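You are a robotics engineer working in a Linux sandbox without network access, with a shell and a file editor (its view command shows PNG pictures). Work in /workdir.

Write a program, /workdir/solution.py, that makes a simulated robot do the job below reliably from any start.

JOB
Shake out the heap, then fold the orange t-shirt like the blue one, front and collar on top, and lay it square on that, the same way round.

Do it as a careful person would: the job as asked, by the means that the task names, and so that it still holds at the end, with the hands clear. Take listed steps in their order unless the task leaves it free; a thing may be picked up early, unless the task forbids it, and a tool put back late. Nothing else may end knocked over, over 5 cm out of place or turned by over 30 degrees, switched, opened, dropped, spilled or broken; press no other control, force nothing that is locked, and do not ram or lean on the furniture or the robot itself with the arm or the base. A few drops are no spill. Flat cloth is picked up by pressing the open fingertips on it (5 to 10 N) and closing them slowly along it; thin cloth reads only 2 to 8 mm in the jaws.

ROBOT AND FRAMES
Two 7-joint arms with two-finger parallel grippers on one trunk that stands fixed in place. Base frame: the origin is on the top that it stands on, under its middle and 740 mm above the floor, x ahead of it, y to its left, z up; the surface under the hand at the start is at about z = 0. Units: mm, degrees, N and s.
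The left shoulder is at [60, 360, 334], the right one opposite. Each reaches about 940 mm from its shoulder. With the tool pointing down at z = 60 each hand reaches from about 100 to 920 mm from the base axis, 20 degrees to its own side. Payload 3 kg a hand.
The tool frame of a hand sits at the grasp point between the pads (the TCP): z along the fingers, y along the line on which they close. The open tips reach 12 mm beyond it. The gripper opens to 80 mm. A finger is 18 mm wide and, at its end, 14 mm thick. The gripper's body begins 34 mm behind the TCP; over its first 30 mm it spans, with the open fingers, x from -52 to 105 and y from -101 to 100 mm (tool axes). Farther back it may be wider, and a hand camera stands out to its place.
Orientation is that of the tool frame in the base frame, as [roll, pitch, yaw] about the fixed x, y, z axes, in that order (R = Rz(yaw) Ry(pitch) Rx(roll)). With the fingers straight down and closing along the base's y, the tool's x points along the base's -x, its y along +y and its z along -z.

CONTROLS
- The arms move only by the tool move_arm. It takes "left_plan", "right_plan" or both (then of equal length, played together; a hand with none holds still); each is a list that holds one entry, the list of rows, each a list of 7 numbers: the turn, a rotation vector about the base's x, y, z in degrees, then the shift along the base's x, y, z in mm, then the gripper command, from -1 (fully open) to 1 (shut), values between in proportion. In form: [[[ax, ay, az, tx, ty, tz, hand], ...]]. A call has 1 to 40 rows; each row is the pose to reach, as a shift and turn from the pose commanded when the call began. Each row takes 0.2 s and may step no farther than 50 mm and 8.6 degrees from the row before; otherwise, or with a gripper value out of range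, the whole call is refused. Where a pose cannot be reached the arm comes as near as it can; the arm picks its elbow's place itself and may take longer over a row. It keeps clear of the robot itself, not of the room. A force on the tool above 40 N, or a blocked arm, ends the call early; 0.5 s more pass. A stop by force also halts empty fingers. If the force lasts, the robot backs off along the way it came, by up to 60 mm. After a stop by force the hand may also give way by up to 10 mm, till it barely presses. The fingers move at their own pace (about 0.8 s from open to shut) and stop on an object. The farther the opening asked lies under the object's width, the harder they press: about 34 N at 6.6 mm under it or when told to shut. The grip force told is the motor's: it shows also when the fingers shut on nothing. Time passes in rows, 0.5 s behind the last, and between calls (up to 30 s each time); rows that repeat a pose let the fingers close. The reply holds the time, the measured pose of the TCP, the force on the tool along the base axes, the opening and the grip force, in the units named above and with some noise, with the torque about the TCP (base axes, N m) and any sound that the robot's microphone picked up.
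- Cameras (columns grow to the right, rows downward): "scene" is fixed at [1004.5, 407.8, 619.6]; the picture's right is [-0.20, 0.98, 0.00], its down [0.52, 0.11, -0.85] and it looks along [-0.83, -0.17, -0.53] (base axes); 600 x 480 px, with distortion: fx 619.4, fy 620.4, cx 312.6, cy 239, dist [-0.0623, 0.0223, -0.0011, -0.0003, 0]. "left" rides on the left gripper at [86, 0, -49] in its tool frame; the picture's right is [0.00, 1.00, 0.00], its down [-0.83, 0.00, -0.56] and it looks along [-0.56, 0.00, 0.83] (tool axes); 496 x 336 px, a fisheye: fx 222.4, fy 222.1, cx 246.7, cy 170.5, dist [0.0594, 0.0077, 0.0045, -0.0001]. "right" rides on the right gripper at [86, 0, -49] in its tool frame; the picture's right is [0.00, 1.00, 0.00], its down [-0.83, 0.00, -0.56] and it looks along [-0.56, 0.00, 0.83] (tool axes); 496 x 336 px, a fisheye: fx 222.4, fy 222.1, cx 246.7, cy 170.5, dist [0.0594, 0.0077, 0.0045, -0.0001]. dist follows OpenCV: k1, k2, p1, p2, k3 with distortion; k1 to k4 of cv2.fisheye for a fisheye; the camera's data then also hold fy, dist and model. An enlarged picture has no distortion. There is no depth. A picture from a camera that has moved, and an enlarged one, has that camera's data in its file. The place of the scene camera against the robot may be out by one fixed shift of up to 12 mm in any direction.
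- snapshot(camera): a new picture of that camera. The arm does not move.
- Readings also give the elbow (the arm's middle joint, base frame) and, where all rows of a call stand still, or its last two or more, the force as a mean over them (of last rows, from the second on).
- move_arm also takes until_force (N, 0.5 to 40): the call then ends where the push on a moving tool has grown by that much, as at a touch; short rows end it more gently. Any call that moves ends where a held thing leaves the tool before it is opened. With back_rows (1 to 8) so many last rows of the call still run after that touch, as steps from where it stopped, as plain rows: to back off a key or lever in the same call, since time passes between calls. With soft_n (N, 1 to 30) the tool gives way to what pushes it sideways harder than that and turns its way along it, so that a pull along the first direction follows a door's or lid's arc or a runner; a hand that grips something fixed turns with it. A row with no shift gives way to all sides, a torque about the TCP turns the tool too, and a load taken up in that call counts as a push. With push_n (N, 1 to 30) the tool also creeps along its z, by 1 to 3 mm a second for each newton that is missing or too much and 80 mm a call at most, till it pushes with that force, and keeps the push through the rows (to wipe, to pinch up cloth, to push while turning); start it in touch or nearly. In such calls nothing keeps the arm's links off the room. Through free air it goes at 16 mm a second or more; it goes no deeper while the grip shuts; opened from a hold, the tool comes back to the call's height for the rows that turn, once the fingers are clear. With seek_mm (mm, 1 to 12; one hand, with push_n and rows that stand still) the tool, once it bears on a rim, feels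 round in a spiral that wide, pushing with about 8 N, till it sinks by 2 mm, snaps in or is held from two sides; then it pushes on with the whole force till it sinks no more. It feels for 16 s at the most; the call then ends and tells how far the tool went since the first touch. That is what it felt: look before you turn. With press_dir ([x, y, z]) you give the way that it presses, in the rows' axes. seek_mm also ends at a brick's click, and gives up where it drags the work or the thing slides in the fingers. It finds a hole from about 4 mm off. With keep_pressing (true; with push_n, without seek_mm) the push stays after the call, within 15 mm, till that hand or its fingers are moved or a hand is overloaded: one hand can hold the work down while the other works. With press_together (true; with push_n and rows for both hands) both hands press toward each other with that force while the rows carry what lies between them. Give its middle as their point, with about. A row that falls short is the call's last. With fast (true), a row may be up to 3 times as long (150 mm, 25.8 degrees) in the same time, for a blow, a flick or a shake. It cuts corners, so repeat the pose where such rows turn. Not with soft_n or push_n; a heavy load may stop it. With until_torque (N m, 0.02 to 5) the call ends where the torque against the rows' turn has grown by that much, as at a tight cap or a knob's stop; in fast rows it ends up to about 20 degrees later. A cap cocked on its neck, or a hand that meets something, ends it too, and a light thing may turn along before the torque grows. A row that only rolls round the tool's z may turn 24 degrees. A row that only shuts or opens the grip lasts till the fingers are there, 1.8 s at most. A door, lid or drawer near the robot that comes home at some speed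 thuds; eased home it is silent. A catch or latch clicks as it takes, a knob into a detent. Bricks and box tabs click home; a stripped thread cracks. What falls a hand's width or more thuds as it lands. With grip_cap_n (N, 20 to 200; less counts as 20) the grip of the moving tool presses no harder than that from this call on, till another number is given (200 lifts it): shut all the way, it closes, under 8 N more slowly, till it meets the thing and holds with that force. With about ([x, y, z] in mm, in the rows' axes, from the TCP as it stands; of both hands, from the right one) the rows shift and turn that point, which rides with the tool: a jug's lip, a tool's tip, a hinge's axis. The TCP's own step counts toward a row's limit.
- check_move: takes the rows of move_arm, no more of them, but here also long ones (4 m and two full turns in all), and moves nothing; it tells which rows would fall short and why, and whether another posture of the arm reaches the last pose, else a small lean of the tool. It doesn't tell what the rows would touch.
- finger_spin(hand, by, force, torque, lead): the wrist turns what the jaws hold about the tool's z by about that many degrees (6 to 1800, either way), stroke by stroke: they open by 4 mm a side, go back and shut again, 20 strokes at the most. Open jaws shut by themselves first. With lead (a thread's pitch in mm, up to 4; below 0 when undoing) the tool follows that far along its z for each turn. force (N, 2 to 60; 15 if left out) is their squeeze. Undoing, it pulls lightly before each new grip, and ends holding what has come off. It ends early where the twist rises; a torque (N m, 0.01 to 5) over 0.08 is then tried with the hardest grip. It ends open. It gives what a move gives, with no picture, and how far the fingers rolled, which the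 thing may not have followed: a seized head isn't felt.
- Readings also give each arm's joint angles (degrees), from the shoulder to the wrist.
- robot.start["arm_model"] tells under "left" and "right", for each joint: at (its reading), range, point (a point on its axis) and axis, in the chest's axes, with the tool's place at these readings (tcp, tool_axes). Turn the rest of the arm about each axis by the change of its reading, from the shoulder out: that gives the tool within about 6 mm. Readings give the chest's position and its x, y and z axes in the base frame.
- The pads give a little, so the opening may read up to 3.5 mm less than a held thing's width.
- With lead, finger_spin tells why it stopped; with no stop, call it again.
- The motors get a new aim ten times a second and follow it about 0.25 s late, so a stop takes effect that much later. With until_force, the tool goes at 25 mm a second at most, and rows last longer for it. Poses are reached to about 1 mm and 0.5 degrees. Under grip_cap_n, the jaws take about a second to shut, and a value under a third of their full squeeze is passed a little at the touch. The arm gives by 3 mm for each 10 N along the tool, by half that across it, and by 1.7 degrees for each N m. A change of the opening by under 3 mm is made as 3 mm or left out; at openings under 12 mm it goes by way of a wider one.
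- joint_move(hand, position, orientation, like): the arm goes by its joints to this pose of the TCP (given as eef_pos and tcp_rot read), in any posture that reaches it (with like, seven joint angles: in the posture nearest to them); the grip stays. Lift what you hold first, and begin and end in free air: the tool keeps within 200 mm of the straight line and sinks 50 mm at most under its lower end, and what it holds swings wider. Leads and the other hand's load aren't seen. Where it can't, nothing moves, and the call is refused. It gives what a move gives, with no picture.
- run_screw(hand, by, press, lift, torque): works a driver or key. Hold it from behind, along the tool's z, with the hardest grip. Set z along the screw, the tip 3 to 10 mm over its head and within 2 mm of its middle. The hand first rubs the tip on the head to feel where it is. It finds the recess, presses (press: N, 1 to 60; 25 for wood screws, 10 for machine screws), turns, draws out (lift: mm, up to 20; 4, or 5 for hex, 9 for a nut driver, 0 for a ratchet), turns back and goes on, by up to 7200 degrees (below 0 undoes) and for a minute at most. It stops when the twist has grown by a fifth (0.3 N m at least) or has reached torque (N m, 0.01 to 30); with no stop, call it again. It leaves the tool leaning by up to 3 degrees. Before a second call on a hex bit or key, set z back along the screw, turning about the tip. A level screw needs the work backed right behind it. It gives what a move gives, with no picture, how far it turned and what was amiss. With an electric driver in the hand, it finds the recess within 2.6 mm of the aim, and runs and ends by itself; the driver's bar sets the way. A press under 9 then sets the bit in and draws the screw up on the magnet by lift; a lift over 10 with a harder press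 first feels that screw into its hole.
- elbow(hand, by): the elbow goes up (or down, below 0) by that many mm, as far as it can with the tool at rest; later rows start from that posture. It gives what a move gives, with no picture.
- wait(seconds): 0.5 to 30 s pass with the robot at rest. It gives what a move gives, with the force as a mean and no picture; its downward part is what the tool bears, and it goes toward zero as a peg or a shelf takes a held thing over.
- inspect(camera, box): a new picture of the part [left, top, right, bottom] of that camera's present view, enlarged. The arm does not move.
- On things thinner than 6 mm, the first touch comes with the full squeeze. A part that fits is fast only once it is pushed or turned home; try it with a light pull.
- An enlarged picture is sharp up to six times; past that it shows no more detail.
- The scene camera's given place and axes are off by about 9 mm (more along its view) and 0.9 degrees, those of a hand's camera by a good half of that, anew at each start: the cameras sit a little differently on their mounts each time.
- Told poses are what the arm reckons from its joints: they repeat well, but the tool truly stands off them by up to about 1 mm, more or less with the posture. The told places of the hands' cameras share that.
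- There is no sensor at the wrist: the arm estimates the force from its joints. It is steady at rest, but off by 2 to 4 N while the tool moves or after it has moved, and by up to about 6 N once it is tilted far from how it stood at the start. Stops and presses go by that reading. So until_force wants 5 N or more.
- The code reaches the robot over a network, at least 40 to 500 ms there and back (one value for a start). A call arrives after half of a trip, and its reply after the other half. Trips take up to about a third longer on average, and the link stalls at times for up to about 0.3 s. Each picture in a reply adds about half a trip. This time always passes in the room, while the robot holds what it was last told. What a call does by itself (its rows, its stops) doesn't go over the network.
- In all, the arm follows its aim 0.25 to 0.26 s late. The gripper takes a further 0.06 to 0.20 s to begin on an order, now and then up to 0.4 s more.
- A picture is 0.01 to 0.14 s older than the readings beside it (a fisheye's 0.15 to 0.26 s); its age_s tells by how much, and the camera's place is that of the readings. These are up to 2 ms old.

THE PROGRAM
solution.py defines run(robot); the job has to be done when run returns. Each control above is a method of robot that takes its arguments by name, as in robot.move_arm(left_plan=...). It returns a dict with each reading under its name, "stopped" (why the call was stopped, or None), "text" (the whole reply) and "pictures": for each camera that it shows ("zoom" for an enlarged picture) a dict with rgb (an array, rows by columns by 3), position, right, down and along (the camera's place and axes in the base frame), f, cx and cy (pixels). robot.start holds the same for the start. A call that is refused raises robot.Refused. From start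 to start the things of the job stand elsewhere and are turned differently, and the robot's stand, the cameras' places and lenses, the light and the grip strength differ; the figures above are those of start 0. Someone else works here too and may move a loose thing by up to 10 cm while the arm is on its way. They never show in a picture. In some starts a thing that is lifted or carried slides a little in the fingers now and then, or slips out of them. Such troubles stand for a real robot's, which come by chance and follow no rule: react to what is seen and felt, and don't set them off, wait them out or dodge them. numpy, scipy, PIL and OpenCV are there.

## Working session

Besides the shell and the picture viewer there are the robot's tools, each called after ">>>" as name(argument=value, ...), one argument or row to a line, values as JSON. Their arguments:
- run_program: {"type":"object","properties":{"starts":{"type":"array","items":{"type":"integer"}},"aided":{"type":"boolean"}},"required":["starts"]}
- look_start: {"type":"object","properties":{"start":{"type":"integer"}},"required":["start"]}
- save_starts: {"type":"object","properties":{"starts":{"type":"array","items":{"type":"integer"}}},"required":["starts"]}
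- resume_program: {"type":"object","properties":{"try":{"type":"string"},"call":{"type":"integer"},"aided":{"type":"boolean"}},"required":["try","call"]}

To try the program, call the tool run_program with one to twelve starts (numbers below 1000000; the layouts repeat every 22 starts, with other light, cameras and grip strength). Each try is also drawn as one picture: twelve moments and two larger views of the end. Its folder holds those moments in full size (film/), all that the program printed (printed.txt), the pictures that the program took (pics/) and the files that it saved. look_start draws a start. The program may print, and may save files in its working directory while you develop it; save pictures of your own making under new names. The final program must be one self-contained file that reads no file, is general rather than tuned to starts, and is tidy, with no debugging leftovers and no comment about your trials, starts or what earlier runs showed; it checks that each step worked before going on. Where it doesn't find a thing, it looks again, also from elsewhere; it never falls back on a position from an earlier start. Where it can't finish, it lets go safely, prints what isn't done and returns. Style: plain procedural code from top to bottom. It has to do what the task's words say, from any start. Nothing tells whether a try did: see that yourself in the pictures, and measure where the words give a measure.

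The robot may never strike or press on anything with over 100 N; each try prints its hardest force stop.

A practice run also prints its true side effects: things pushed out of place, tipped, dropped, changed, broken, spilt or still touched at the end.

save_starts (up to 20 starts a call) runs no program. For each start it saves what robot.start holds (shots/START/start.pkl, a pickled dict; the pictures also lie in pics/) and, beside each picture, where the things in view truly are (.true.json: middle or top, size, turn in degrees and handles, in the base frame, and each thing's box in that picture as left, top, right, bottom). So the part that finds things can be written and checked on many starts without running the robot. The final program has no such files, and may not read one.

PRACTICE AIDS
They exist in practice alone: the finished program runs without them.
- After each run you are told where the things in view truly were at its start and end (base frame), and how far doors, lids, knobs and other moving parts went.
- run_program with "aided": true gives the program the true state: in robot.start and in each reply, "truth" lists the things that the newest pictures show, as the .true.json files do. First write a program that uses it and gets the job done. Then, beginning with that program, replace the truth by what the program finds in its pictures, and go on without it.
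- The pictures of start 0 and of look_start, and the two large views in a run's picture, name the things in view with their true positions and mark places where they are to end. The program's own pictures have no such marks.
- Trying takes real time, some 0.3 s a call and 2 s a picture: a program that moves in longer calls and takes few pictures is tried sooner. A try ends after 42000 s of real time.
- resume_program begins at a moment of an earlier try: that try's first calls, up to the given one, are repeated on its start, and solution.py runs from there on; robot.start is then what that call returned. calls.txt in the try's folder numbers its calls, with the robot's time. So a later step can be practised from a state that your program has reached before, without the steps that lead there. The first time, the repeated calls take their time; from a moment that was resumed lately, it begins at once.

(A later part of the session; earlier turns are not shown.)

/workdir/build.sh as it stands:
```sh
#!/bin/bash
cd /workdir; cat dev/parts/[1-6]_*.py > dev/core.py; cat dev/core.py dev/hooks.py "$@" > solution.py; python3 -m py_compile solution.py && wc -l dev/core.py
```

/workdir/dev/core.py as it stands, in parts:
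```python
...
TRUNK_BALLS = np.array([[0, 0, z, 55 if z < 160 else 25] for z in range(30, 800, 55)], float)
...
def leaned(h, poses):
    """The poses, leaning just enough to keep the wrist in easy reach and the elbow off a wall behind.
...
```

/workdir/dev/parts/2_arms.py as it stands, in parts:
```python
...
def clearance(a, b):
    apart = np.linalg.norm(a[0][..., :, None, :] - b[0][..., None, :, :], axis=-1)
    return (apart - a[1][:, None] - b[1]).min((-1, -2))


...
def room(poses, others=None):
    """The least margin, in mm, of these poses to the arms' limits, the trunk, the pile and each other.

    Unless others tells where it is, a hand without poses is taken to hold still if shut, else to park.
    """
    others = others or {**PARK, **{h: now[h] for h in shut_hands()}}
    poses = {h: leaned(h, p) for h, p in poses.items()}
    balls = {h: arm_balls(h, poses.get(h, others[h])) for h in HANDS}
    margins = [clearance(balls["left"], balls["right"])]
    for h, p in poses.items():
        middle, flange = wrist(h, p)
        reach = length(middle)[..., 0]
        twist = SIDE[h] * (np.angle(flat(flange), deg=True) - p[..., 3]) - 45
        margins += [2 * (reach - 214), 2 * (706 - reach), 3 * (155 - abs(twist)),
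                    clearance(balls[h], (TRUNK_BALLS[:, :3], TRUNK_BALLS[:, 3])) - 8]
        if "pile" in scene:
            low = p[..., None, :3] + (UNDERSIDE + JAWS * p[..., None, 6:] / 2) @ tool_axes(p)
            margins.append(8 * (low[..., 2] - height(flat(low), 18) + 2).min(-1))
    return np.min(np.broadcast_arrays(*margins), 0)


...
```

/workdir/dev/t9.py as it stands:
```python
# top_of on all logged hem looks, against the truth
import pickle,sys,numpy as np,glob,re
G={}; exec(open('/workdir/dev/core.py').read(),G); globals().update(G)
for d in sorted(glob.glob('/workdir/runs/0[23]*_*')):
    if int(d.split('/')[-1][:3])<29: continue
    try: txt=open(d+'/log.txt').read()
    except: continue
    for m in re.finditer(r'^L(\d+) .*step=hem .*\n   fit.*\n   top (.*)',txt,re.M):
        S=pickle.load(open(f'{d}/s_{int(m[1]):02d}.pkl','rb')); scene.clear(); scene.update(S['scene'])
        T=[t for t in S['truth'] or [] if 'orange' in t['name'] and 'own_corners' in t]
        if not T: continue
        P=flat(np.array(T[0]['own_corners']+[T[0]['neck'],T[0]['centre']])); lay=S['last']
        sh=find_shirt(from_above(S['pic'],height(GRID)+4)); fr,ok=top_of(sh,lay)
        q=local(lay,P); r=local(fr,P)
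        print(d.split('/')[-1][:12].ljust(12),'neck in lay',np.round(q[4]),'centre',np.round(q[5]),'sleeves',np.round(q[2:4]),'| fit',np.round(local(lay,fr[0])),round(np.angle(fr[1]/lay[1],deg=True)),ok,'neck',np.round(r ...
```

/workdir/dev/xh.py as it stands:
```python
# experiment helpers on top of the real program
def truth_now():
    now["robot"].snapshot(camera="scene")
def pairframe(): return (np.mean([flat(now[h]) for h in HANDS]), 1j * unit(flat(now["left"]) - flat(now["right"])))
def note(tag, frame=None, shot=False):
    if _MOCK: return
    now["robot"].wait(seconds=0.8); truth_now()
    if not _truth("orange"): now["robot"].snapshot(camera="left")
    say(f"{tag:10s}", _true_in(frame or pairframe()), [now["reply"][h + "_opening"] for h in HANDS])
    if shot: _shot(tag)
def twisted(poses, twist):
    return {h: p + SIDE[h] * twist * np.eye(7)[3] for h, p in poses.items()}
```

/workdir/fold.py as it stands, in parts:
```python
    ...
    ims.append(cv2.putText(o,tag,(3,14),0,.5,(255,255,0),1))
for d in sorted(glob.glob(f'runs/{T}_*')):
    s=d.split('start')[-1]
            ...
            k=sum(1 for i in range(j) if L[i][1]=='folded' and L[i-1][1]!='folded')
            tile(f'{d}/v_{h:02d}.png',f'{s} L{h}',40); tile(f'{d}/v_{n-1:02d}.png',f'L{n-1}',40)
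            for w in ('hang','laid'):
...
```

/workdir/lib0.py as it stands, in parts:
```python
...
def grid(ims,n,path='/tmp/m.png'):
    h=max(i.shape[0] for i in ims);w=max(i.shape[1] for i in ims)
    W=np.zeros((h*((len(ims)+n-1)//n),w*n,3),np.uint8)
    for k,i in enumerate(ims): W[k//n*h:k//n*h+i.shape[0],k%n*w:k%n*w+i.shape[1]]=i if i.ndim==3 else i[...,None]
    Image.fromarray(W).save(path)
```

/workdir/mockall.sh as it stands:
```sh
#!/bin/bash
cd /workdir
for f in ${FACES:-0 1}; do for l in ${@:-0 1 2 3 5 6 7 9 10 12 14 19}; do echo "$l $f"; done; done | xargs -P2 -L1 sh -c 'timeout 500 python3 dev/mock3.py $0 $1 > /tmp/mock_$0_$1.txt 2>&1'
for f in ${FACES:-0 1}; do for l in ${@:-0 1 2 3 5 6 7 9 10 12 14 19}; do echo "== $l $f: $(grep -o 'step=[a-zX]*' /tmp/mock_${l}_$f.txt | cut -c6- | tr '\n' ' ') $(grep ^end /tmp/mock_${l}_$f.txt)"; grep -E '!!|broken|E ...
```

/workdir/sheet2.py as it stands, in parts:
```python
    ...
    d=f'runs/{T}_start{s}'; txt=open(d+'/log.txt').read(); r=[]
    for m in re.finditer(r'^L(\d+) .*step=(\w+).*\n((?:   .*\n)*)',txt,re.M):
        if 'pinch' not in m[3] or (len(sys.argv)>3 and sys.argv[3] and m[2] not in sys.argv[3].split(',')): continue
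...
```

```bash
cd /workdir && python3 - <<'E'
def sub(f,a,b):
    p='dev/parts/'+f; s=open(p).read(); assert s.count(a)==1,(f,a,s.count(a)); open(p,'w').write(s.replace(a,b))
sub('2_arms.py','clearance(balls[h], (TRUNK_BALLS[:, :3], TRUNK_BALLS[:, 3])) - 8]','clearance((balls[h][0], np.minimum(balls[h][1], 62)), (TRUNK_BALLS[:, :3], TRUNK_BALLS[:, 3])) - 8]')
E
./build.sh dev/cheat.py dev/xh.py dev/x35.py && time FACES=0 ./mockall.sh 3 12 7 9; grep -H "pile room" /tmp/mock_{3,12}_0.txt | cut -c6-170;  grep -H "laid hem" /tmp/mock_*_0.txt | cut -c6-170
```

```text
1192 dev/core.py
== 3 0: start line line line tips tips line tips tips hem sleeve folded  end t=283 c=158 real=14
!! call 116 gap -3 pole 53  row 9/17 ['left', 'right'] L9[213.  48. 557.] R9[262. -54. 564.] q3 [128, 31]
== 12 0: start line line line tips tips hem sleeve folded  end t=237 c=132 real=13
== 7 0: start line line line tips tips hem sleeve folded  end t=236 c=134 real=13
== 9 0: start line line line tips tips hem sleeve folded  end t=234 c=131 real=13
mock_3_0.txt:   pile room [64.0, 66.0, 63.0, 30.0, 28.0, 30.0, 68.0, 53.0, 44.0] [54.0, 53.0, 54.0, 54.0, 53.0, 55.0, 55.0, 53.0, 44.0]
mock_12_0.txt:   pile room [53.0, 55.0, 60.0, 65.0, 66.0, 65.0, 57.0, 64.0, 45.0] [56.0, 59.0, 64.0, 63.0, 63.0, 65.0, 66.0, 64.0, 45.0]
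mock_0_0.txt:   laid hem (390,0)@0 t=141 c=76 l[110, 128, 66, -90, 26, -11] op 5 r[110, -128, 66, 90, 26, 11] op 5
mock_10_0.txt:   laid hem (630,-45)@0 t=142 c=76 l[290, 83, 22, -90, 0, 0] op 5 r[290, -173, 22, 90, 0, 0] op 5
mock_12_0.txt:   laid hem (279,22)@7 t=140 c=76 l[93, 127, 176, -82, 27, -13] op 5 r[127, -127, 176, 98, 22, 9] op 5
mock_14_0.txt:   laid hem (340,0)@0 t=176 c=96 l[110, 128, 116, -90, 27, -12] op 5 r[110, -128, 116, 90, 27, 12] op 5
mock_19_0.txt:   laid hem (380,0)@0 t=140 c=76 l[110, 128, 76, -90, 26, -11] op 5 r[110, -128, 76, 90, 26, 11] op 5
mock_1_0.txt:   laid hem (438,-133)@-15 t=179 c=96 l[143, 79, 22, -105, 0, 0] op 5 r[77, -169, 22, 75, 10, 25] op 5
mock_2_0.txt:   laid hem (630,-75)@0 t=179 c=96 l[290, 53, 22, -90, 0, 0] op 5 r[290, -203, 22, 90, 3, 3] op 5
mock_3_0.txt:   laid hem (260,15)@0 t=184 c=99 l[110, 143, 196, -90, 27, -12] op 5 r[110, -113, 196, 90, 18, 8] op 5
mock_5_0.txt:   laid hem (360,-15)@0 t=140 c=76 l[110, 113, 96, -90, 24, -11] op 5 r[110, -143, 96, 90, 31, 14] op 5
mock_6_0.txt:   laid hem (370,-15)@0 t=179 c=97 l[110, 113, 86, -90, 22, -10] op 5 r[110, -143, 86, 90, 31, 14] op 5
mock_7_0.txt:   laid hem (290,15)@0 t=140 c=76 l[110, 143, 166, -90, 29, -13] op 5 r[110, -113, 166, 90, 22, 10] op 5
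mock_9_0.txt:   laid hem (288,23)@7 t=140 c=76 l[93, 127, 166, -82, 27, -13] op 5 r[127, -127, 166, 98, 24, 10] op 5
real	0m28.697s
user	0m47.465s
sys	0m2.526s
```

>>> run_program(
  starts=[132,133,134,135,136,137,139,141,340,144,146,151],
  aided=true,
)

```text
start 132: the program ran to its end; ended at 360 s after 155 calls; force stops 0; side effects: none; picture: runs/035_start132/film.png
truly, at the start (base frame, mm): orange t-shirt middle [400.0, 246.0, 33.0], its own corners (two of the hem, then the upper outer ends) [[334.0, 166.0, 3.0], [413.0, 207.0, 1.0], [496.0, 218.0, 4.0], [322.0, 308.0, 1.0]], the middle of its top edge [459.0, 328.0, 11.0], 23% lying open; folded blue t-shirt middle [537.0, -4.0, 30.0], turned 136.0 degrees; folded yellow t-shirt middle [536.0, -12.0, 10.0], turned 133.0 degrees
truly, at the end (base frame, mm): orange t-shirt middle [297.0, 45.0, 13.0], its own corners (two of the hem, then the upper outer ends) [[378.0, -140.0, 2.0], [422.0, 92.0, 2.0], [295.0, 162.0, 5.0], [182.0, -94.0, 18.0]], the middle of its top edge [248.0, 126.0, 19.0], 57% lying open; folded blue t-shirt middle [537.0, -4.0, 30.0], turned 136.0 degrees; folded yellow t-shirt middle [536.0, -12.0, 10.0], turned 133.0 degrees

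start 133: the program ran to its end; ended at 285 s after 159 calls; force stops 0; side effects: none; picture: runs/035_start133/film.png
truly, at the start (base frame, mm): orange t-shirt middle [390.0, -398.0, 33.0], its own corners (two of the hem, then the upper outer ends) [[303.0, -340.0, 3.0], [352.0, -414.0, 1.0], [372.0, -496.0, 4.0], [444.0, -313.0, 1.0]], the middle of its top edge [478.0, -447.0, 11.0], 23% lying open; folded blue t-shirt middle [181.0, -566.0, 30.0], turned 58.0 degrees; folded yellow t-shirt middle [171.0, -570.0, 10.0], turned 56.0 degrees
truly, at the end (base frame, mm): orange t-shirt middle [167.0, -558.0, 63.0], its own corners (two of the hem, then the upper outer ends) [[61.0, -531.0, 50.0], [108.0, -575.0, 42.0], [135.0, -520.0, 62.0], [156.0, -618.0, 45.0]], the middle of its top edge [120.0, -481.0, 76.0], 21% lying open; folded blue t-shirt middle [181.0, -566.0, 30.0], turned 58.0 degrees

start 134: the program ran to its end; ended at 303 s after 117 calls; force stops 0; side effects: none; picture: runs/035_start134/film.png
truly, at the start (base frame, mm): orange t-shirt middle [556.0, -365.0, 33.0], its own corners (two of the hem, then the upper outer ends) [[458.0, -330.0, 3.0], [523.0, -391.0, 1.0], [562.0, -465.0, 4.0], [587.0, -270.0, 1.0]], the middle of its top edge [653.0, -393.0, 11.0], 23% lying open; folded blue t-shirt middle [311.0, -499.0, 30.0], turned 44.0 degrees; folded yellow t-shirt middle [303.0, -498.0, 10.0], turned 41.0 degrees
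truly, at the end (base frame, mm): orange t-shirt middle [337.0, 10.0, 18.0], its own corners (two of the hem, then the upper outer ends) [[341.0, 68.0, 5.0], [258.0, 112.0, 6.0], [475.0, 119.0, 1.0], [255.0, -143.0, 5.0]], the middle of its top edge [404.0, -104.0, 8.0], 45% lying open

start 135: the program ran to its end; ended at 357 s after 153 calls; force stops 0; side effects: none; picture: runs/035_start135/film.png
truly, at the start (base frame, mm): orange t-shirt middle [188.0, 156.0, 33.0], its own corners (two of the hem, then the upper outer ends) [[152.0, 58.0, 3.0], [213.0, 123.0, 1.0], [288.0, 161.0, 4.0], [93.0, 189.0, 1.0]], the middle of its top edge [216.0, 253.0, 11.0], 23% lying open; folded blue t-shirt middle [394.0, 12.0, 30.0], turned 151.0 degrees; folded yellow t-shirt middle [398.0, 2.0, 10.0], turned 148.0 degrees
truly, at the end (base frame, mm): orange t-shirt middle [266.0, 143.0, 20.0], its own corners (two of the hem, then the upper outer ends) [[143.0, -5.0, 6.0], [279.0, 79.0, 2.0], [344.0, 242.0, 3.0], [304.0, 39.0, 1.0]], the middle of its top edge [363.0, 205.0, 2.0], 32% lying open; folded blue t-shirt middle [394.0, 12.0, 30.0], turned 151.0 degrees; folded yellow t-shirt middle [398.0, 2.0, 10.0], turned 148.0 degrees

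start 136: the program ran to its end; ended at 283 s after 138 calls; force stops 0; side effects: none; picture: runs/035_start136/film.png
truly, at the start (base frame, mm): orange t-shirt middle [446.0, 289.0, 33.0], its own corners (two of the hem, then the upper outer ends) [[402.0, 195.0, 3.0], [469.0, 254.0, 1.0], [546.0, 286.0, 4.0], [354.0, 329.0, 1.0]], the middle of its top edge [483.0, 383.0, 11.0], 23% lying open; folded blue t-shirt middle [629.0, 104.0, 30.0], turned 130.0 degrees; folded yellow t-shirt middle [628.0, 97.0, 10.0], turned 128.0 degrees
truly, at the end (base frame, mm): orange t-shirt middle [639.0, 120.0, 61.0], its own corners (two of the hem, then the upper outer ends) [[621.0, 62.0, 42.0], [545.0, 149.0, 37.0], [574.0, 128.0, 50.0], [718.0, 91.0, 60.0]], the middle of its top edge [566.0, 64.0, 53.0], 25% lying open; folded blue t-shirt middle [629.0, 104.0, 30.0], turned 130.0 degrees

start 137: the program ran to its end; ended at 337 s after 148 calls; force stops 0; side effects: none; picture: runs/035_start137/film.png
truly, at the start (base frame, mm): orange t-shirt middle [339.0, 199.0, 33.0], its own corners (two of the hem, then the upper outer ends) [[306.0, 100.0, 3.0], [365.0, 167.0, 1.0], [438.0, 208.0, 4.0], [243.0, 228.0, 1.0]], the middle of its top edge [363.0, 297.0, 11.0], 23% lying open; folded blue t-shirt middle [514.0, -12.0, 30.0], turned 128.0 degrees; folded yellow t-shirt middle [514.0, -18.0, 10.0], turned 126.0 degrees
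truly, at the end (base frame, mm): orange t-shirt middle [222.0, 43.0, 19.0], its own corners (two of the hem, then the upper outer ends) [[354.0, -29.0, 4.0], [226.0, 217.0, 10.0], [177.0, 145.0, 12.0], [179.0, -147.0, 2.0]], the middle of its top edge [243.0, 16.0, 6.0], 37% lying open; folded blue t-shirt middle [514.0, -12.0, 30.0], turned 128.0 degrees; folded yellow t-shirt middle [514.0, -18.0, 10.0], turned 126.0 degrees

start 139: the program ran to its end; ended at 276 s after 146 calls; force stops 0; side effects: none; picture: runs/035_start139/film.png
truly, at the start (base frame, mm): orange t-shirt middle [332.0, 256.0, 33.0], its own corners (two of the hem, then the upper outer ends) [[314.0, 154.0, 3.0], [362.0, 228.0, 1.0], [429.0, 280.0, 4.0], [232.0, 271.0, 1.0]], the middle of its top edge [341.0, 357.0, 11.0], 23% lying open; folded blue t-shirt middle [431.0, -2.0, 30.0], turned 134.0 degrees; folded yellow t-shirt middle [431.0, -10.0, 10.0], turned 131.0 degrees
truly, at the end (base frame, mm): orange t-shirt middle [430.0, 6.0, 59.0], its own corners (two of the hem, then the upper outer ends) [[389.0, -50.0, 56.0], [331.0, 8.0, 45.0], [366.0, 16.0, 54.0], [474.0, -47.0, 42.0]], the middle of its top edge [353.0, -64.0, 69.0], 25% lying open; folded blue t-shirt middle [431.0, -2.0, 30.0], turned 134.0 degrees

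start 141: the program ran to its end; ended at 252 s after 138 calls; force stops 0; side effects: none; picture: runs/035_start141/film.png
truly, at the start (base frame, mm): orange t-shirt middle [316.0, 286.0, 33.0], its own corners (two of the hem, then the upper outer ends) [[266.0, 194.0, 3.0], [336.0, 249.0, 1.0], [415.0, 276.0, 4.0], [227.0, 332.0, 1.0]], the middle of its top edge [358.0, 378.0, 11.0], 23% lying open; folded blue t-shirt middle [419.0, 40.0, 30.0], turned 118.0 degrees; folded yellow t-shirt middle [419.0, 36.0, 10.0], turned 115.0 degrees
truly, at the end (base frame, mm): orange t-shirt middle [425.0, 48.0, 60.0], its own corners (two of the hem, then the upper outer ends) [[359.0, -22.0, 46.0], [391.0, 76.0, 42.0], [447.0, 139.0, 45.0], [431.0, 20.0, 76.0]], the middle of its top edge [321.0, 16.0, 65.0], 29% lying open; folded blue t-shirt middle [419.0, 40.0, 30.0], turned 118.0 degrees

start 340: the program ran to its end; ended at 413 s after 163 calls; force stops 0; side effects: none; picture: runs/035_start340/film.png
truly, at the start (base frame, mm): orange t-shirt middle [363.0, 434.0, 33.0], its own corners (two of the hem, then the upper outer ends) [[416.0, 344.0, 3.0], [404.0, 433.0, 1.0], [422.0, 515.0, 4.0], [277.0, 381.0, 1.0]], the middle of its top edge [305.0, 517.0, 11.0], 23% lying open; folded blue t-shirt middle [584.0, 299.0, 30.0], turned 175.0 degrees; folded yellow t-shirt middle [589.0, 294.0, 10.0], turned 172.0 degrees
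truly, at the end (base frame, mm): orange t-shirt middle [326.0, -19.0, 18.0], its own corners (two of the hem, then the upper outer ends) [[397.0, 141.0, 3.0], [292.0, 126.0, 12.0], [381.0, -138.0, 3.0], [340.0, -135.0, 1.0]], the middle of its top edge [274.0, -161.0, 21.0], 38% lying open; folded blue t-shirt middle [584.0, 299.0, 30.0], turned 175.0 degrees; folded yellow t-shirt middle [589.0, 294.0, 10.0], turned 172.0 degrees

start 144: the program ran to its end; ended at 383 s after 150 calls; force stops 0; side effects: none; picture: runs/035_start144/film.png
truly, at the start (base frame, mm): orange t-shirt middle [284.0, 293.0, 33.0], its own corners (two of the hem, then the upper outer ends) [[216.0, 214.0, 3.0], [296.0, 253.0, 1.0], [380.0, 263.0, 4.0], [207.0, 356.0, 1.0]], the middle of its top edge [345.0, 374.0, 11.0], 23% lying open; folded blue t-shirt middle [415.0, 55.0, 30.0], turned 143.0 degrees; folded yellow t-shirt middle [418.0, 45.0, 10.0], turned 140.0 degrees
truly, at the end (base frame, mm): orange t-shirt middle [171.0, -36.0, 15.0], its own corners (two of the hem, then the upper outer ends) [[219.0, -97.0, 14.0], [185.0, -182.0, 13.0], [310.0, -97.0, 1.0], [121.0, 115.0, 15.0]], the middle of its top edge [210.0, 103.0, 2.0], 45% lying open; folded blue t-shirt middle [415.0, 55.0, 30.0], turned 143.0 degrees; folded yellow t-shirt middle [418.0, 45.0, 10.0], turned 140.0 degrees

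start 146: the program ran to its end; ended at 255 s after 144 calls; force stops 0; side effects: none; picture: runs/035_start146/film.png
truly, at the start (base frame, mm): orange t-shirt middle [321.0, 176.0, 33.0], its own corners (two of the hem, then the upper outer ends) [[246.0, 104.0, 3.0], [329.0, 135.0, 1.0], [413.0, 136.0, 4.0], [250.0, 247.0, 1.0]], the middle of its top edge [389.0, 250.0, 11.0], 23% lying open; folded blue t-shirt middle [488.0, -26.0, 30.0], turned 135.0 degrees; folded yellow t-shirt middle [488.0, -34.0, 10.0], turned 133.0 degrees
truly, at the end (base frame, mm): orange t-shirt middle [501.0, -17.0, 48.0], its own corners (two of the hem, then the upper outer ends) [[541.0, -126.0, 2.0], [386.0, 2.0, 40.0], [491.0, -7.0, 60.0], [540.0, -72.0, 59.0]], the middle of its top edge [414.0, -65.0, 44.0], 36% lying open; folded blue t-shirt middle [488.0, -26.0, 30.0], turned 135.0 degrees

start 151: the program ran to its end; ended at 293 s after 151 calls; force stops 0; side effects: none; picture: runs/035_start151/film.png
truly, at the start (base frame, mm): orange t-shirt middle [345.0, 123.0, 33.0], its own corners (two of the hem, then the upper outer ends) [[270.0, 50.0, 3.0], [353.0, 82.0, 1.0], [437.0, 84.0, 4.0], [273.0, 193.0, 1.0]], the middle of its top edge [412.0, 198.0, 11.0], 23% lying open; folded blue t-shirt middle [527.0, -7.0, 30.0], turned 139.0 degrees; folded yellow t-shirt middle [527.0, -16.0, 10.0], turned 136.0 degrees
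truly, at the end (base frame, mm): orange t-shirt middle [543.0, 9.0, 57.0], its own corners (two of the hem, then the upper outer ends) [[505.0, -48.0, 44.0], [466.0, -24.0, 49.0], [565.0, 19.0, 54.0], [582.0, -76.0, 58.0]], the middle of its top edge [476.0, -22.0, 61.0], 27% lying open; folded blue t-shirt middle [527.0, -7.0, 30.0], turned 139.0 degrees
```

```bash
cd /workdir; for d in runs/035_*; do echo "== $d $(grep -o 'step=[a-zX]*' $d/log.txt | cut -c6- | tr '\n' ' ') $(grep ^end $d/log.txt)"; grep -E "variant|broken|^   (hang|true|folded)|^(roll|\+|land|plain|dabbed)" $d/log.txt | cut -c1-170; done
```

```text
== runs/035_start132 start line line line tips tips hem sleeve foldedX line tips tips  end t=360 c=155 real=2941
   variant {'SLEEVE_AT': -86, 'FINISH': 'dab'}
step broken off: the right hand holds no cloth
== runs/035_start133 start line tips tips hem sleeve folded carriedX  end t=283 c=157 real=2639
   variant {'SLEEVE_AT': -86, 'FINISH': 'dab'}
   hang [[[41, 43, 41], [22, -34, 53], [35, 4, 304], [50, 79, 276], [-31, -5, 394], [9, 4, 237]]]
roll       [[[47, 33, 43], [20, -30, 55], [32, 10, 311], [50, 79, 278], [-31, -5, 396], [11, 4, 239]]] [3.3, 2.6]
+narrow    [[[42, 22, 44], [16, -22, 55], [31, 8, 308], [51, 67, 279], [-41, 0, 388], [10, 5, 238]]] [3.3, 2.6]
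+twist     [[[50, 29, 39], [17, -23, 56], [26, 7, 305], [36, 73, 267], [-43, -7, 387], [7, 4, 236]]] [3.3, 2.6]
land_all   [[[86, 49, 18], [73, -40, 8], [-114, 10, 73], [-109, 77, 32], [-188, -8, 154], [-85, 0, 45]]] [3.3, 2.6]
plain2     [[[60, 61, 37], [19, -38, 51], [34, -6, 299], [13, 94, 265], [-35, -7, 388], [10, 2, 234]]] [3.3, 2.6]
land_plain [[[78, 71, 15], [65, -45, 8], [-110, -3, 59], [-118, 79, 26], [-177, -8, 151], [-89, -4, 43]]] [3.3, 2.6]
dabbed     [[[-40, 52, 2], [-35, -24, 10], [105, 10, 114], [100, 96, 75], [35, -7, 197], [45, 1, 73]]] [3.3, 2.6]
plain3     [[[39, 53, 34], [9, -36, 52], [36, 7, 303], [34, 95, 265], [-33, -7, 386], [6, 1, 233]]] [3.3, 2.6]
land_dab   [[[77, 57, 9], [68, -50, 25], [-103, 9, 65], [-110, 94, 30], [-176, -8, 148], [-83, 0, 44]]] [3.3, 2.6]
   folded ('(186,-525)@13', 549) size 199 200
   true [[[83, 66, 4], [81, -39, 5], [21, -11, 7], [-57, 88, 6], [88, -5, 8], [-7, 0, 15]]] [] (184,-562)@148
step broken off: -24 is not a number from 0 to 600
   folded None size 202 193
   true [[[121, 39, 50], [58, 51, 42], [64, -9, 62], [-6, 62, 45], [98, -34, 76], [17, 6, 63]]] [([181.0, -566.0, 30.0], 58.0)] (184,-562)@148
== runs/035_start134 start line line line tips tips tips tips line line line tips  end t=303 c=117 real=2863
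   variant {'SLEEVE_AT': -112, 'FINISH': 'dab'}
== runs/035_start135 start line tips tips hem sleeve foldedX line tips tipsX line line line  end t=357 c=153 real=3167
   variant {'SLEEVE_AT': -86, 'FINISH': 'dab'}
step broken off: no room for the move
step broken off: the shirt is out of reach
step broken off: the shirt is out of reach
== runs/035_start136 start line tips tips hem sleeve folded  end t=281 c=138 real=2561
   variant {'SLEEVE_AT': -112, 'FINISH': 'z'}
   hang [[[29, 13, 79], [20, -87, 90], [34, -13, 350], [45, 59, 300], [-20, -11, 431], [8, -1, 276]]]
roll       [[[12, -3, 83], [12, -81, 93], [38, -13, 351], [45, 46, 304], [-24, -10, 430], [7, -2, 278]]] [3.3, 2.4]
+narrow    [[[6, -11, 81], [13, -77, 93], [36, -3, 351], [45, 36, 303], [-30, -11, 417], [6, -2, 278]]] [3.3, 2.4]
+twist     [[[0, -11, 82], [33, -79, 97], [16, 6, 356], [39, 23, 305], [-36, -10, 423], [5, -2, 279]]] [3.3, 2.4]
land_all   [[[60, -1, 51], [72, -82, 48], [-122, 6, 114], [-102, 23, 73], [-180, -11, 182], [-87, -2, 89]]] [3.3, 2.4]
plain2     [[[20, 17, 77], [10, -95, 89], [31, -15, 347], [45, 55, 300], [-20, -11, 428], [5, -2, 275]]] [3.3, 2.4]
land_plain [[[73, 29, 52], [59, -93, 18], [-110, -13, 107], [-93, 64, 67], [-162, -11, 187], [-85, -6, 85]]] [3.3, 2.4]
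land_z     [[[33, 28, 42], [33, -87, 37], [-115, -12, 107], [-84, 69, 73], [-162, -11, 185], [-85, -3, 89]]] [3.3, 2.4]
   folded None size 192 208
   true [[[33, 28, 42], [33, -87, 37], [25, -52, 50], [-60, 70, 60], [73, -9, 53], [-19, -4, 61]]] [([629.0, 104.0, 30.0], 130.0)] (627,105)@-139
== runs/035_start137 start line tips tips hem sleeve line line line tips tips line tips  end t=337 c=148 real=2933
   variant {'SLEEVE_AT': -112, 'FINISH': 'dab'}
== runs/035_start139 start line tips tips hem sleeve folded  end t=274 c=146 real=2615
   variant {'SLEEVE_AT': -112, 'FINISH': 'dab'}
   hang [[[-11, 4, 112], [66, -26, 107], [64, -40, 366], [47, 57, 339], [-27, -12, 418], [5, -5, 291]]]
roll       [[[-6, 4, 116], [66, -28, 110], [66, -41, 368], [49, 52, 344], [-29, -13, 423], [5, -6, 295]]] [3.6, 3.6]
+narrow    [[[-8, 6, 115], [63, -23, 110], [65, -31, 368], [51, 42, 344], [-29, -11, 417], [4, -5, 294]]] [3.6, 3.6]
+twist     [[[-10, 7, 115], [61, -20, 110], [52, -5, 371], [47, 29, 347], [-37, -11, 416], [1, -4, 294]]] [3.6, 3.6]
land_all   [[[26, 2, 50], [45, -73, 51], [-92, -3, 131], [-94, 25, 108], [-178, -12, 176], [-97, -9, 97]]] [3.6, 3.6]
plain2     [[[-6, 5, 111], [50, -47, 104], [59, -39, 362], [46, 57, 339], [-27, -11, 417], [6, -6, 291]]] [3.6, 3.6]
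land_plain [[[40, 0, 55], [63, -71, 51], [-83, -34, 122], [-87, 56, 102], [-167, -13, 176], [-89, -9, 94]]] [3.6, 3.6]
dabbed     [[[-43, 24, 61], [1, -39, 42], [132, -41, 172], [119, 59, 150], [44, -12, 225], [58, 2, 127]]] [3.6, 3.6]
plain3     [[[0, 10, 108], [57, -45, 107], [60, -44, 360], [48, 56, 339], [-26, -11, 416], [8, -5, 291]]] [3.6, 3.6]
land_dab   [[[60, 9, 61], [64, -71, 50], [-85, -32, 122], [-88, 55, 102], [-167, -13, 175], [-82, -6, 95]]] [3.6, 3.6]
   folded None size 210 199
   true [[[62, 8, 56], [64, -74, 45], [33, -56, 54], [-1, 65, 42], [98, -7, 69], [-6, -4, 59]]] [([431.0, -2.0, 30.0], 134.0)] (429,-1)@-136
== runs/035_start141 start line tips tips hem sleeve folded  end t=251 c=138 real=2459
   variant {'SLEEVE_AT': -86, 'FINISH': 'z'}
   hang [[[84, 30, 117], [-24, -16, 99], [34, -91, 293], [3, 23, 357], [-24, -14, 433], [5, -4, 294]]]
roll       [[[79, 34, 120], [-19, -13, 103], [41, -85, 296], [6, 19, 362], [-25, -14, 437], [6, -3, 297]]] [3.5, 2.4]
+narrow    [[[77, 18, 120], [-19, -4, 103], [40, -77, 296], [4, 9, 362], [-34, -18, 431], [6, -1, 297]]] [3.5, 2.4]
+twist     [[[60, -9, 121], [-34, -18, 99], [49, -61, 297], [-16, 12, 363], [-41, -17, 429], [-4, -4, 295]]] [3.5, 2.4]
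land_all   [[[64, 4, 52], [17, -22, 42], [-96, -70, 63], [-148, 7, 124], [-182, -17, 195], [-99, -6, 98]]] [3.5, 2.4]
plain2     [[[74, 15, 114], [-8, -35, 99], [39, -83, 293], [-1, 22, 357], [-24, -16, 432], [4, -3, 292]]] [3.5, 2.4]
land_plain [[[88, 25, 51], [45, -36, 43], [-110, -89, 52], [-126, 22, 118], [-166, -15, 193], [-83, -8, 93]]] [3.5, 2.4]
land_z     [[[81, 26, 60], [9, -46, 42], [-112, -85, 51], [-120, 19, 120], [-166, -15, 193], [-80, -6, 97]]] [3.5, 2.4]
   folded None size 209 227
   true [[[83, 26, 46], [9, -45, 42], [-70, -75, 45], [0, 23, 76], [99, -25, 65], [-8, -5, 60]]] [([419.0, 40.0, 30.0], 118.0)] (420,40)@-152
== runs/035_start144 start line line line tips tips hem sleeveX sleeveX sleeveX sleeveX line line line tips  end t=383 c=150 real=3340
   variant {'SLEEVE_AT': -112, 'FINISH': 'z'}
step broken off: a hand fell short
step broken off: a hand fell short
step broken off: a hand fell short
step broken off: a hand fell short
step broken off: the shirt is out of reach
== runs/035_start146 start line line line tips tips hem sleeve folded  end t=254 c=144 real=2426
   variant {'SLEEVE_AT': -112, 'FINISH': 'z'}
   hang [[[20, 144, 89], [55, -63, 87], [0, -9, 343], [23, 47, 335], [-34, -18, 409], [6, 6, 278]]]
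roll       [[[24, 135, 86], [52, -63, 90], [-1, -11, 345], [22, 42, 335], [-34, -20, 405], [6, 2, 279]]] [3.3, 1.5]
+narrow    [[[29, 135, 88], [50, -52, 90], [-2, -4, 343], [22, 41, 332], [-30, -21, 392], [5, 4, 278]]] [3.3, 1.5]
+twist     [[[60, 119, 90], [52, -26, 92], [-16, -3, 343], [14, 34, 334], [-42, -21, 400], [6, 6, 279]]] [3.1, 1.6]
land_all   [[[78, 113, 2], [86, -104, 5], [-144, -12, 99], [-119, 34, 92], [-183, -23, 158], [-79, 0, 82]]] [3.1, 1.6]
plain2     [[[25, 141, 86], [60, -78, 82], [-4, -9, 342], [25, 43, 336], [-33, -20, 409], [6, 5, 277]]] [3.1, 1.5]
land_plain [[[79, 121, 2], [95, -89, 18], [-130, -10, 102], [-112, 46, 96], [-171, -19, 163], [-75, 3, 82]]] [3.1, 1.5]
land_z     [[[33, 110, 2], [54, -89, 41], [-132, -11, 101], [-110, 49, 95], [-174, -19, 165], [-86, 3, 84]]] [3.1, 1.5]
   folded None size 201 277
   true [[[33, 110, 2], [53, -90, 40], [-15, -10, 60], [-4, 71, 59], [80, -23, 44], [-15, 4, 48]]] [([488.0, -26.0, 30.0], 135.0)] (487,-25)@-135
== runs/035_start151 start line line line tips tips hem sleeve folded  end t=291 c=151 real=2836
   variant {'SLEEVE_AT': -86, 'FINISH': 'z'}
   hang [[[34, 6, 105], [25, -6, 87], [-14, 15, 323], [53, 81, 351], [-16, -29, 423], [7, 3, 284]]]
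roll       [[[36, -5, 109], [31, -15, 91], [4, 16, 329], [45, 85, 352], [-18, -31, 428], [7, 0, 288]]] [4.5, 2.6]
+narrow    [[[36, -8, 108], [32, -9, 90], [-7, 17, 325], [48, 75, 352], [-24, -28, 428], [7, 1, 287]]] [4.5, 2.6]
+twist     [[[27, -11, 107], [23, -14, 89], [-23, 15, 326], [54, 59, 355], [-32, -33, 425], [2, 0, 288]]] [4.5, 2.6]
land_all   [[[66, -1, 54], [77, -13, 56], [-141, 14, 85], [-83, 62, 121], [-170, -33, 182], [-83, -1, 93]]] [4.5, 2.6]
plain2     [[[32, 3, 102], [35, -12, 85], [-1, 13, 322], [48, 84, 346], [-16, -30, 423], [5, 1, 284]]] [4.5, 2.6]
land_plain [[[73, 16, 47], [79, -36, 71], [-118, 2, 79], [-84, 79, 108], [-156, -30, 182], [-79, -4, 89]]] [4.5, 2.6]
land_z     [[[44, 13, 42], [52, -30, 62], [-128, 7, 79], [-89, 84, 107], [-156, -30, 182], [-93, 0, 88]]] [4.5, 2.6]
   folded None size 203 219
   true [[[45, 10, 44], [53, -35, 49], [-45, 11, 54], [15, 86, 58], [44, -29, 61], [-23, 1, 57]]] [([527.0, -7.0, 30.0], 139.0)] (527,-8)@-131
== runs/035_start340 start line tips tips hem sleeve foldedX line line line line line tips tips  end t=413 c=163 real=3219
   variant {'SLEEVE_AT': -86, 'FINISH': 'z'}
step broken off: the right hand holds no cloth
step broken off: no room for the move
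step broken off: the shirt is out of reach
```

```bash
cd /workdir
cat > fold2.py <<'E'
# fold2.py <try> [starts] [size]: hem lay, after sleeves, mid-lay, result
from lib0 import *
import sys,glob,re,os
T=sys.argv[1]; S=sys.argv[2].split(',') if len(sys.argv)>2 and sys.argv[2] else None; N=int(sys.argv[3]) if len(sys.argv)>3 else 270
ims=[]
def tile(f,tag,crop=0):
    o=np.zeros((N,N,3),'u1')
    if f and os.path.exists(f):
        i=np.array(Image.open(f).convert('RGB'))
        if crop: i=i[crop:-crop,crop:-crop]
        k=N/max(i.shape[:2]); i=cv2.resize(i,None,fx=k,fy=k,interpolation=cv2.INTER_AREA if k<1 else cv2.INTER_CUBIC); o[:i.shape[0],:i.shape[1]]=i[:N,:N]
    ims.append(cv2.putText(o,tag,(3,14),0,.5,(255,255,0),1))
for d in sorted(glob.glob(f'runs/{T}_*')):
    s=d.split('start')[-1]
    if S and s not in S: continue
    L=[(int(a),b) for a,b in re.findall(r'^L(\d+) .*step=(\w+)',open(d+'/log.txt').read(),re.M)]
    H=[n for n,st in L if st=='hem']
    if not H: continue
    h=H[0]; tile(f'{d}/v_{h:02d}.png',f'{s} L{h}',40); tile(f'{d}/v_{h+1:02d}.png',f'L{h+1}',40)
    z=sorted(glob.glob(f'{d}/z_*.png')); tile(z[0] if z else f'{d}/v_{h+2:02d}.png','next',0 if z else 40)
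grid(ims,6)
E
python3 fold2.py 035 "" 265
```

```text
(no output)
```

View /tmp/m.png

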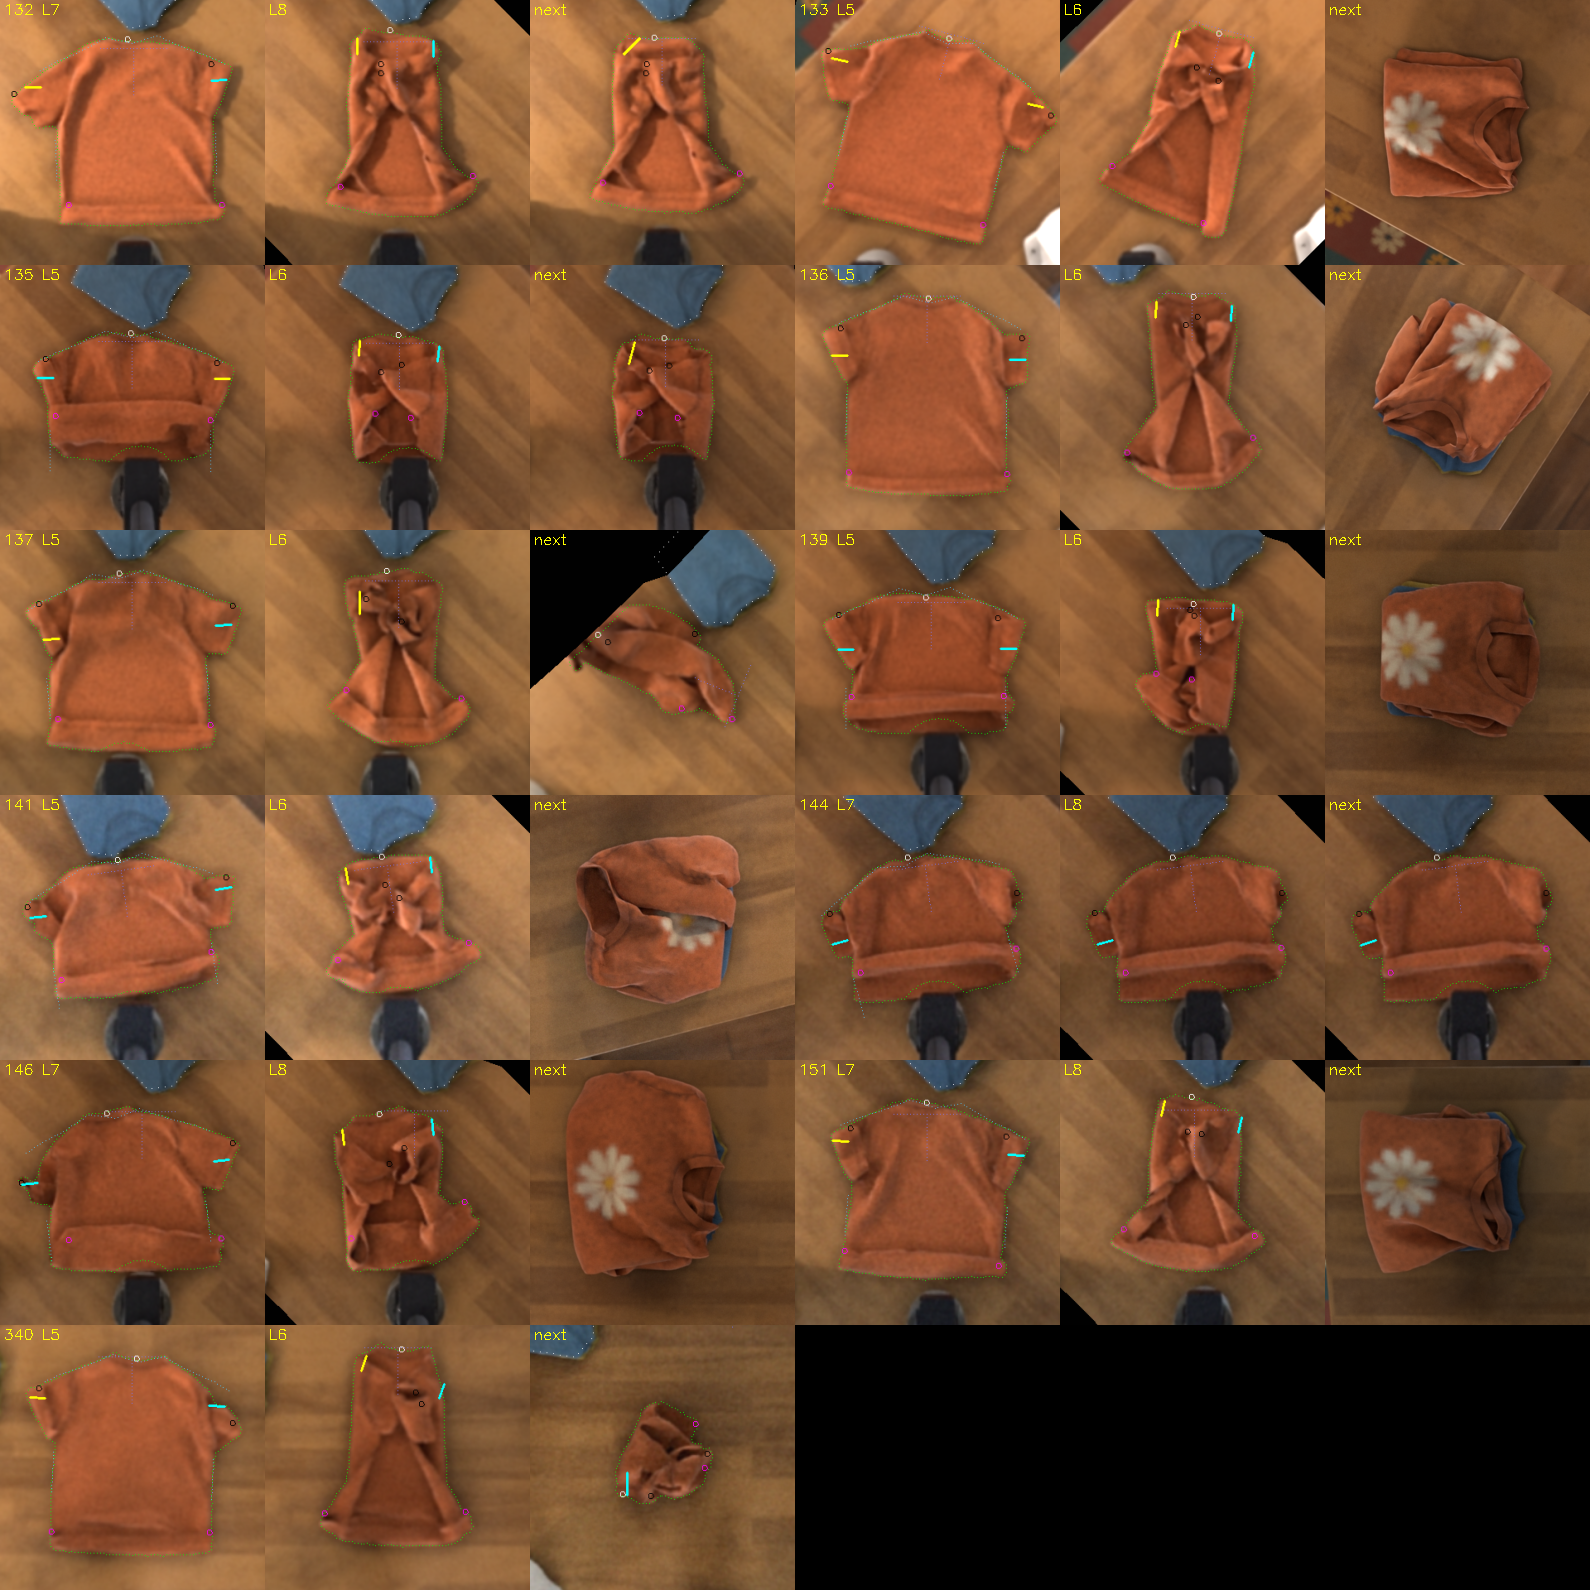

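```bash
cd /workdir && for s in 144 135 340 132; do echo "=== $s"; grep -A9 -m1 "step=hem" runs/035_start$s/log.txt | cut -c1-330 | grep -v "fit \|top "; grep -B3 -A2 -m2 "no room for\|out of reach" runs/035_start$s/log.txt | cut -c1-250; done; grep -h "off \(left\|right\)" runs/035*/log.txt | cut -c1-200
```

```text
=== 144
L7 t=183 c=76 real=2105 step=hem mid (167,19) area 72 print 0 whole True held []
   widths [[166, 172, 168], [160, 188, 192]] [[[-212, -154, 9], [-175, 129, 11], [-57, 153, 6], [-116, -183, 6], [1, -10, 3], [-146, -6, 10]]]
   TEXT arm can: row 2 (row 2: the arm would meet the robot's body; short by 57.0 mm and 0.0 degrees) right joints allow a turn about the tool's z of: [80.0, -310.0] chest position: [0.2, 0.1, 333.9] chest axes: [[1.0, 0.0, 0.0], [0.0, 1.0, 0.0], [0.0, 0.0, 1.0]]
step broken off: a hand fell short
   recover t=195 c=79 l[380, 640, 340, -50, 0, 0] op 33.8 r[140, 176, 113, 16, 0, 0] op 28.1 []
L8 t=207 c=85 real=2286 step=sleeveX mid (167,19) area 72 print 0 whole True held []
   widths [[169, 170, 168], [160, 185, 190]] [[[-212, -154, 9], [-175, 129, 11], [-57, 153, 6], [-116, -183, 6], [1, -10, 3], [-146, -6, 10]]]
   TEXT arm can: row 2 (row 2: the arm would meet the robot's body; short by 58.0 mm and 0.0 degrees) right joints allow a turn about the tool's z of: [80.0, -170.0] chest position: [0.2, 0.1, 333.9] chest axes: [[1.0, 0.0, 0.0], [0.0, 1.0, 0.0], [0.0, 0.0, 1.0]]
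   fit 70 0.64 (288,23)@22
   fit 79 0.52 (328,-132)@-5
   fit 78 0.68 (231,106)@49
step broken off: the shirt is out of reach
   recover t=376 c=148 l[209, -11, 443, -90, 0, -22] op 33.8 r[157, -159, 140, 98, 28, 10] op 2.6 ['[z15.7 F2', '3.8]']
time limit
=== 135
L5 t=151 c=68 real=1769 step=hem mid (159,15) area 65 print 0 whole True held []
   widths [[172, 172, 157], [179, 182, 172]] [[[-161, -145, 13], [-155, 135, 7], [-51, 154, 18], [-57, -156, 17], [-5, -1, 2], [-134, -3, 9]]]
   pinch t=166 c=73 r[193, 157, 16, 180, 0, 0] op 3.4 [z16.9 F5 3.4]
   release t=167 c=74 r[191, 17, 30, 180, 0, 0] op 3.4
   pinch t=184 c=80 l[192, -135, 16, 0, 0, 0] op 4.1 [z16.9 F4 4.1]
   release t=186 c=81 l[191, 17, 30, 0, 0, 0] op 4.1
L6 t=190 c=85 real=2030 step=sleeve mid (162,20) area 36 print 0 whole True held []
   widths [[84, 87, 92], [84, 87, 89]] [[[-155, -24, 35], [-147, 41, 40], [-59, -6, 13], [-72, 31, 31], [-4, 0, 2], [-133, 0, 17]]]
   widths [[84, 87, 92], [84, 87, 89]] [[[-155, -24, 35], [-147, 41, 40], [-59, -6, 13], [-72, 31, 31], [-4, 0, 2], [-133, 0, 17]]]
   pile room [60.0, 60.0, 58.0, 41.0, 34.0, 42.0, 66.0, 45.0, 39.0] [47.0, 45.0, 46.0, 46.0, 46.0, 47.0, 47.0, 45.0, 39.0]
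   pinch t=209 c=92 l[236, 89, 16, -94, 0, 0] op 3.4 r[226, -54, 16, 86, 0, 0] op 3.7 [z16.7 F6 3.4] [z17.4 F3 3.7]
step broken off: no room for the move
   recover t=209 c=92 l[236, 89, 16, -94, 0, 0] op 3.4 r[226, -54, 16, 86, 0, 0] op 3.7 ['[z16.7 F6', '3.4]', '[z17.4 F3', '3.7]']
L7 t=221 c=99 real=2323 step=foldedX mid (157,21) area 35 print 0 whole True held []
--
   fit 70 0.44 (202,-30)@-26
   fit 79 0.48 (102,-155)@-65
   fit 78 0.63 (78,178)@71
step broken off: the shirt is out of reach
   recover t=268 c=120 l[110, 130, 140, -90, 27, -12] op 4.4 r[206, -11, 442, 75, 6, 21] op 33.7 ['[z15.6 F0', '3.7]']
L10 t=284 c=126 real=2782 step=tipsX mid (137,22) area 35 print 0 whole True held []
=== 340
L5 t=166 c=67 real=1837 step=hem mid (448,-45) area 105 print 0 whole True held []
   widths [[168, 197, 183], [130, 169, 191]] [[[-315, -146, 14], [-327, 141, 15], [-69, 177, 16], [-114, -177, 1], [-7, 2, 2], [-183, 2, 5]]]
   pinch t=182 c=72 l[555, 112, 15, -3, 0, 0] op 3.8 [z16.6 F5 3.8]
   release t=184 c=73 l[545, -53, 30, -3, 0, 0] op 3.8
   pinch t=200 c=79 r[540, -185, 15, 177, 0, 0] op 3.0 [z16.0 F1 3.0]
   release t=202 c=80 r[545, -53, 30, 177, 0, 0] op 3.0
L6 t=206 c=84 real=1983 step=sleeve mid (432,-44) area 66 print 0 whole True held []
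   widths [[89, 90, 91], [68, 77, 78]] [[[-294, -127, 18], [-309, 128, 19], [-83, -25, 12], [-102, -37, 14], [-6, 4, 2], [-183, 1, 9]]]
   pinch t=225 c=91 l[589, 21, 18, -110, 3, 9] op 1.9 r[539, -121, 16, 70, -3, -9] op 1.9 [z19.0 F2 1.9] [z17.4 F1 1.9]
step broken off: the right hand holds no cloth
   recover t=229 c=92 l[308, 75, 405, -90, 4, 14] op 1.9 r[308, -75, 405, 90, 4, -14] op 0.0 ['[z19.0 F2', '1.9]', '[z17.4 F1', '1.9]']
step broken off: no room for the move
   recover t=232 c=94 l[308, 76, 405, -90, 4, 14] op 1.9 r[308, -75, 405, 90, 4, -13] op 34.0 ['[z19.0 F2', '1.9]', '[z17.4 F1', '1.9]']
L7 t=243 c=100 real=2185 step=foldedX mid (310,83) area 22 print 0 whole True held []
--
   fit 70 0.70 (404,-20)@-26
   fit 79 0.56 (335,-94)@-56
   fit 78 0.47 (469,133)@-6
step broken off: the shirt is out of reach
   recover t=407 c=161 l[290, 125, 100, -90, 0, 0] op 3.0 r[410, -9, 443, 90, 0, 22] op 33.8 ['[z15.5 F1', '3.2]']
time limit
=== 132
L7 t=184 c=81 real=1970 step=hem mid (238,4) area 100 print 0 whole True held []
   widths [[165, 206, 217], [177, 173, 162]] [[[-312, -153, 19], [-302, 125, 8], [-97, 215, 4], [-56, -142, 14], [-6, 7, 7], [-176, 2, 6]]]
   pinch t=196 c=85 l[320, 169, 15, -178, 0, 0] op 2.2 [z16.0 F2 2.2]
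   release t=198 c=86 l[324, 1, 30, -178, 0, 0] op 2.2
   pinch t=214 c=92 r[331, -140, 15, 2, 0, 0] op 3.5 [z16.5 F8 3.5]
   release t=216 c=93 r[324, 1, 30, 2, 0, 0] op 3.5
L8 t=226 c=98 real=2118 step=sleeve mid (227,0) area 61 print 0 whole True held []
   widths [[82, 86, 89], [77, 78, 79]] [[[-270, -132, 18], [-280, 109, 13], [-78, 27, 14], [-61, 27, 30], [-1, 8, 3], [-173, 5, 11]]]
   wrist off right [422.0, -114.0, 165.0, 50.0, -7.0, -26.0, 0.0] [33.7, -3.1, 3.3, 154.5, 66.5, 17.2, -75.5]
   wrist off right [196.0, -126.0, 17.0, 0.0, 11.0, 0.0, 28.0] [61.9, 13.8, 5.4, 165.6, 60.7, 10.6, 6.4]
   elbow off left 131 [285.0, 175.0, 405.0, -82.0, 19.0, -4.0, 0.0] [69.8, -41.9, -27.5, 139.9, -5.6, 95.0, -31.1]
   elbow off left 157 [269.0, -68.0, 535.0, -112.0, 0.0, 0.0, 0.0] [-14.4, -33.6, 56.4, 102.2, 27.2, 97.4, -71.6]
```

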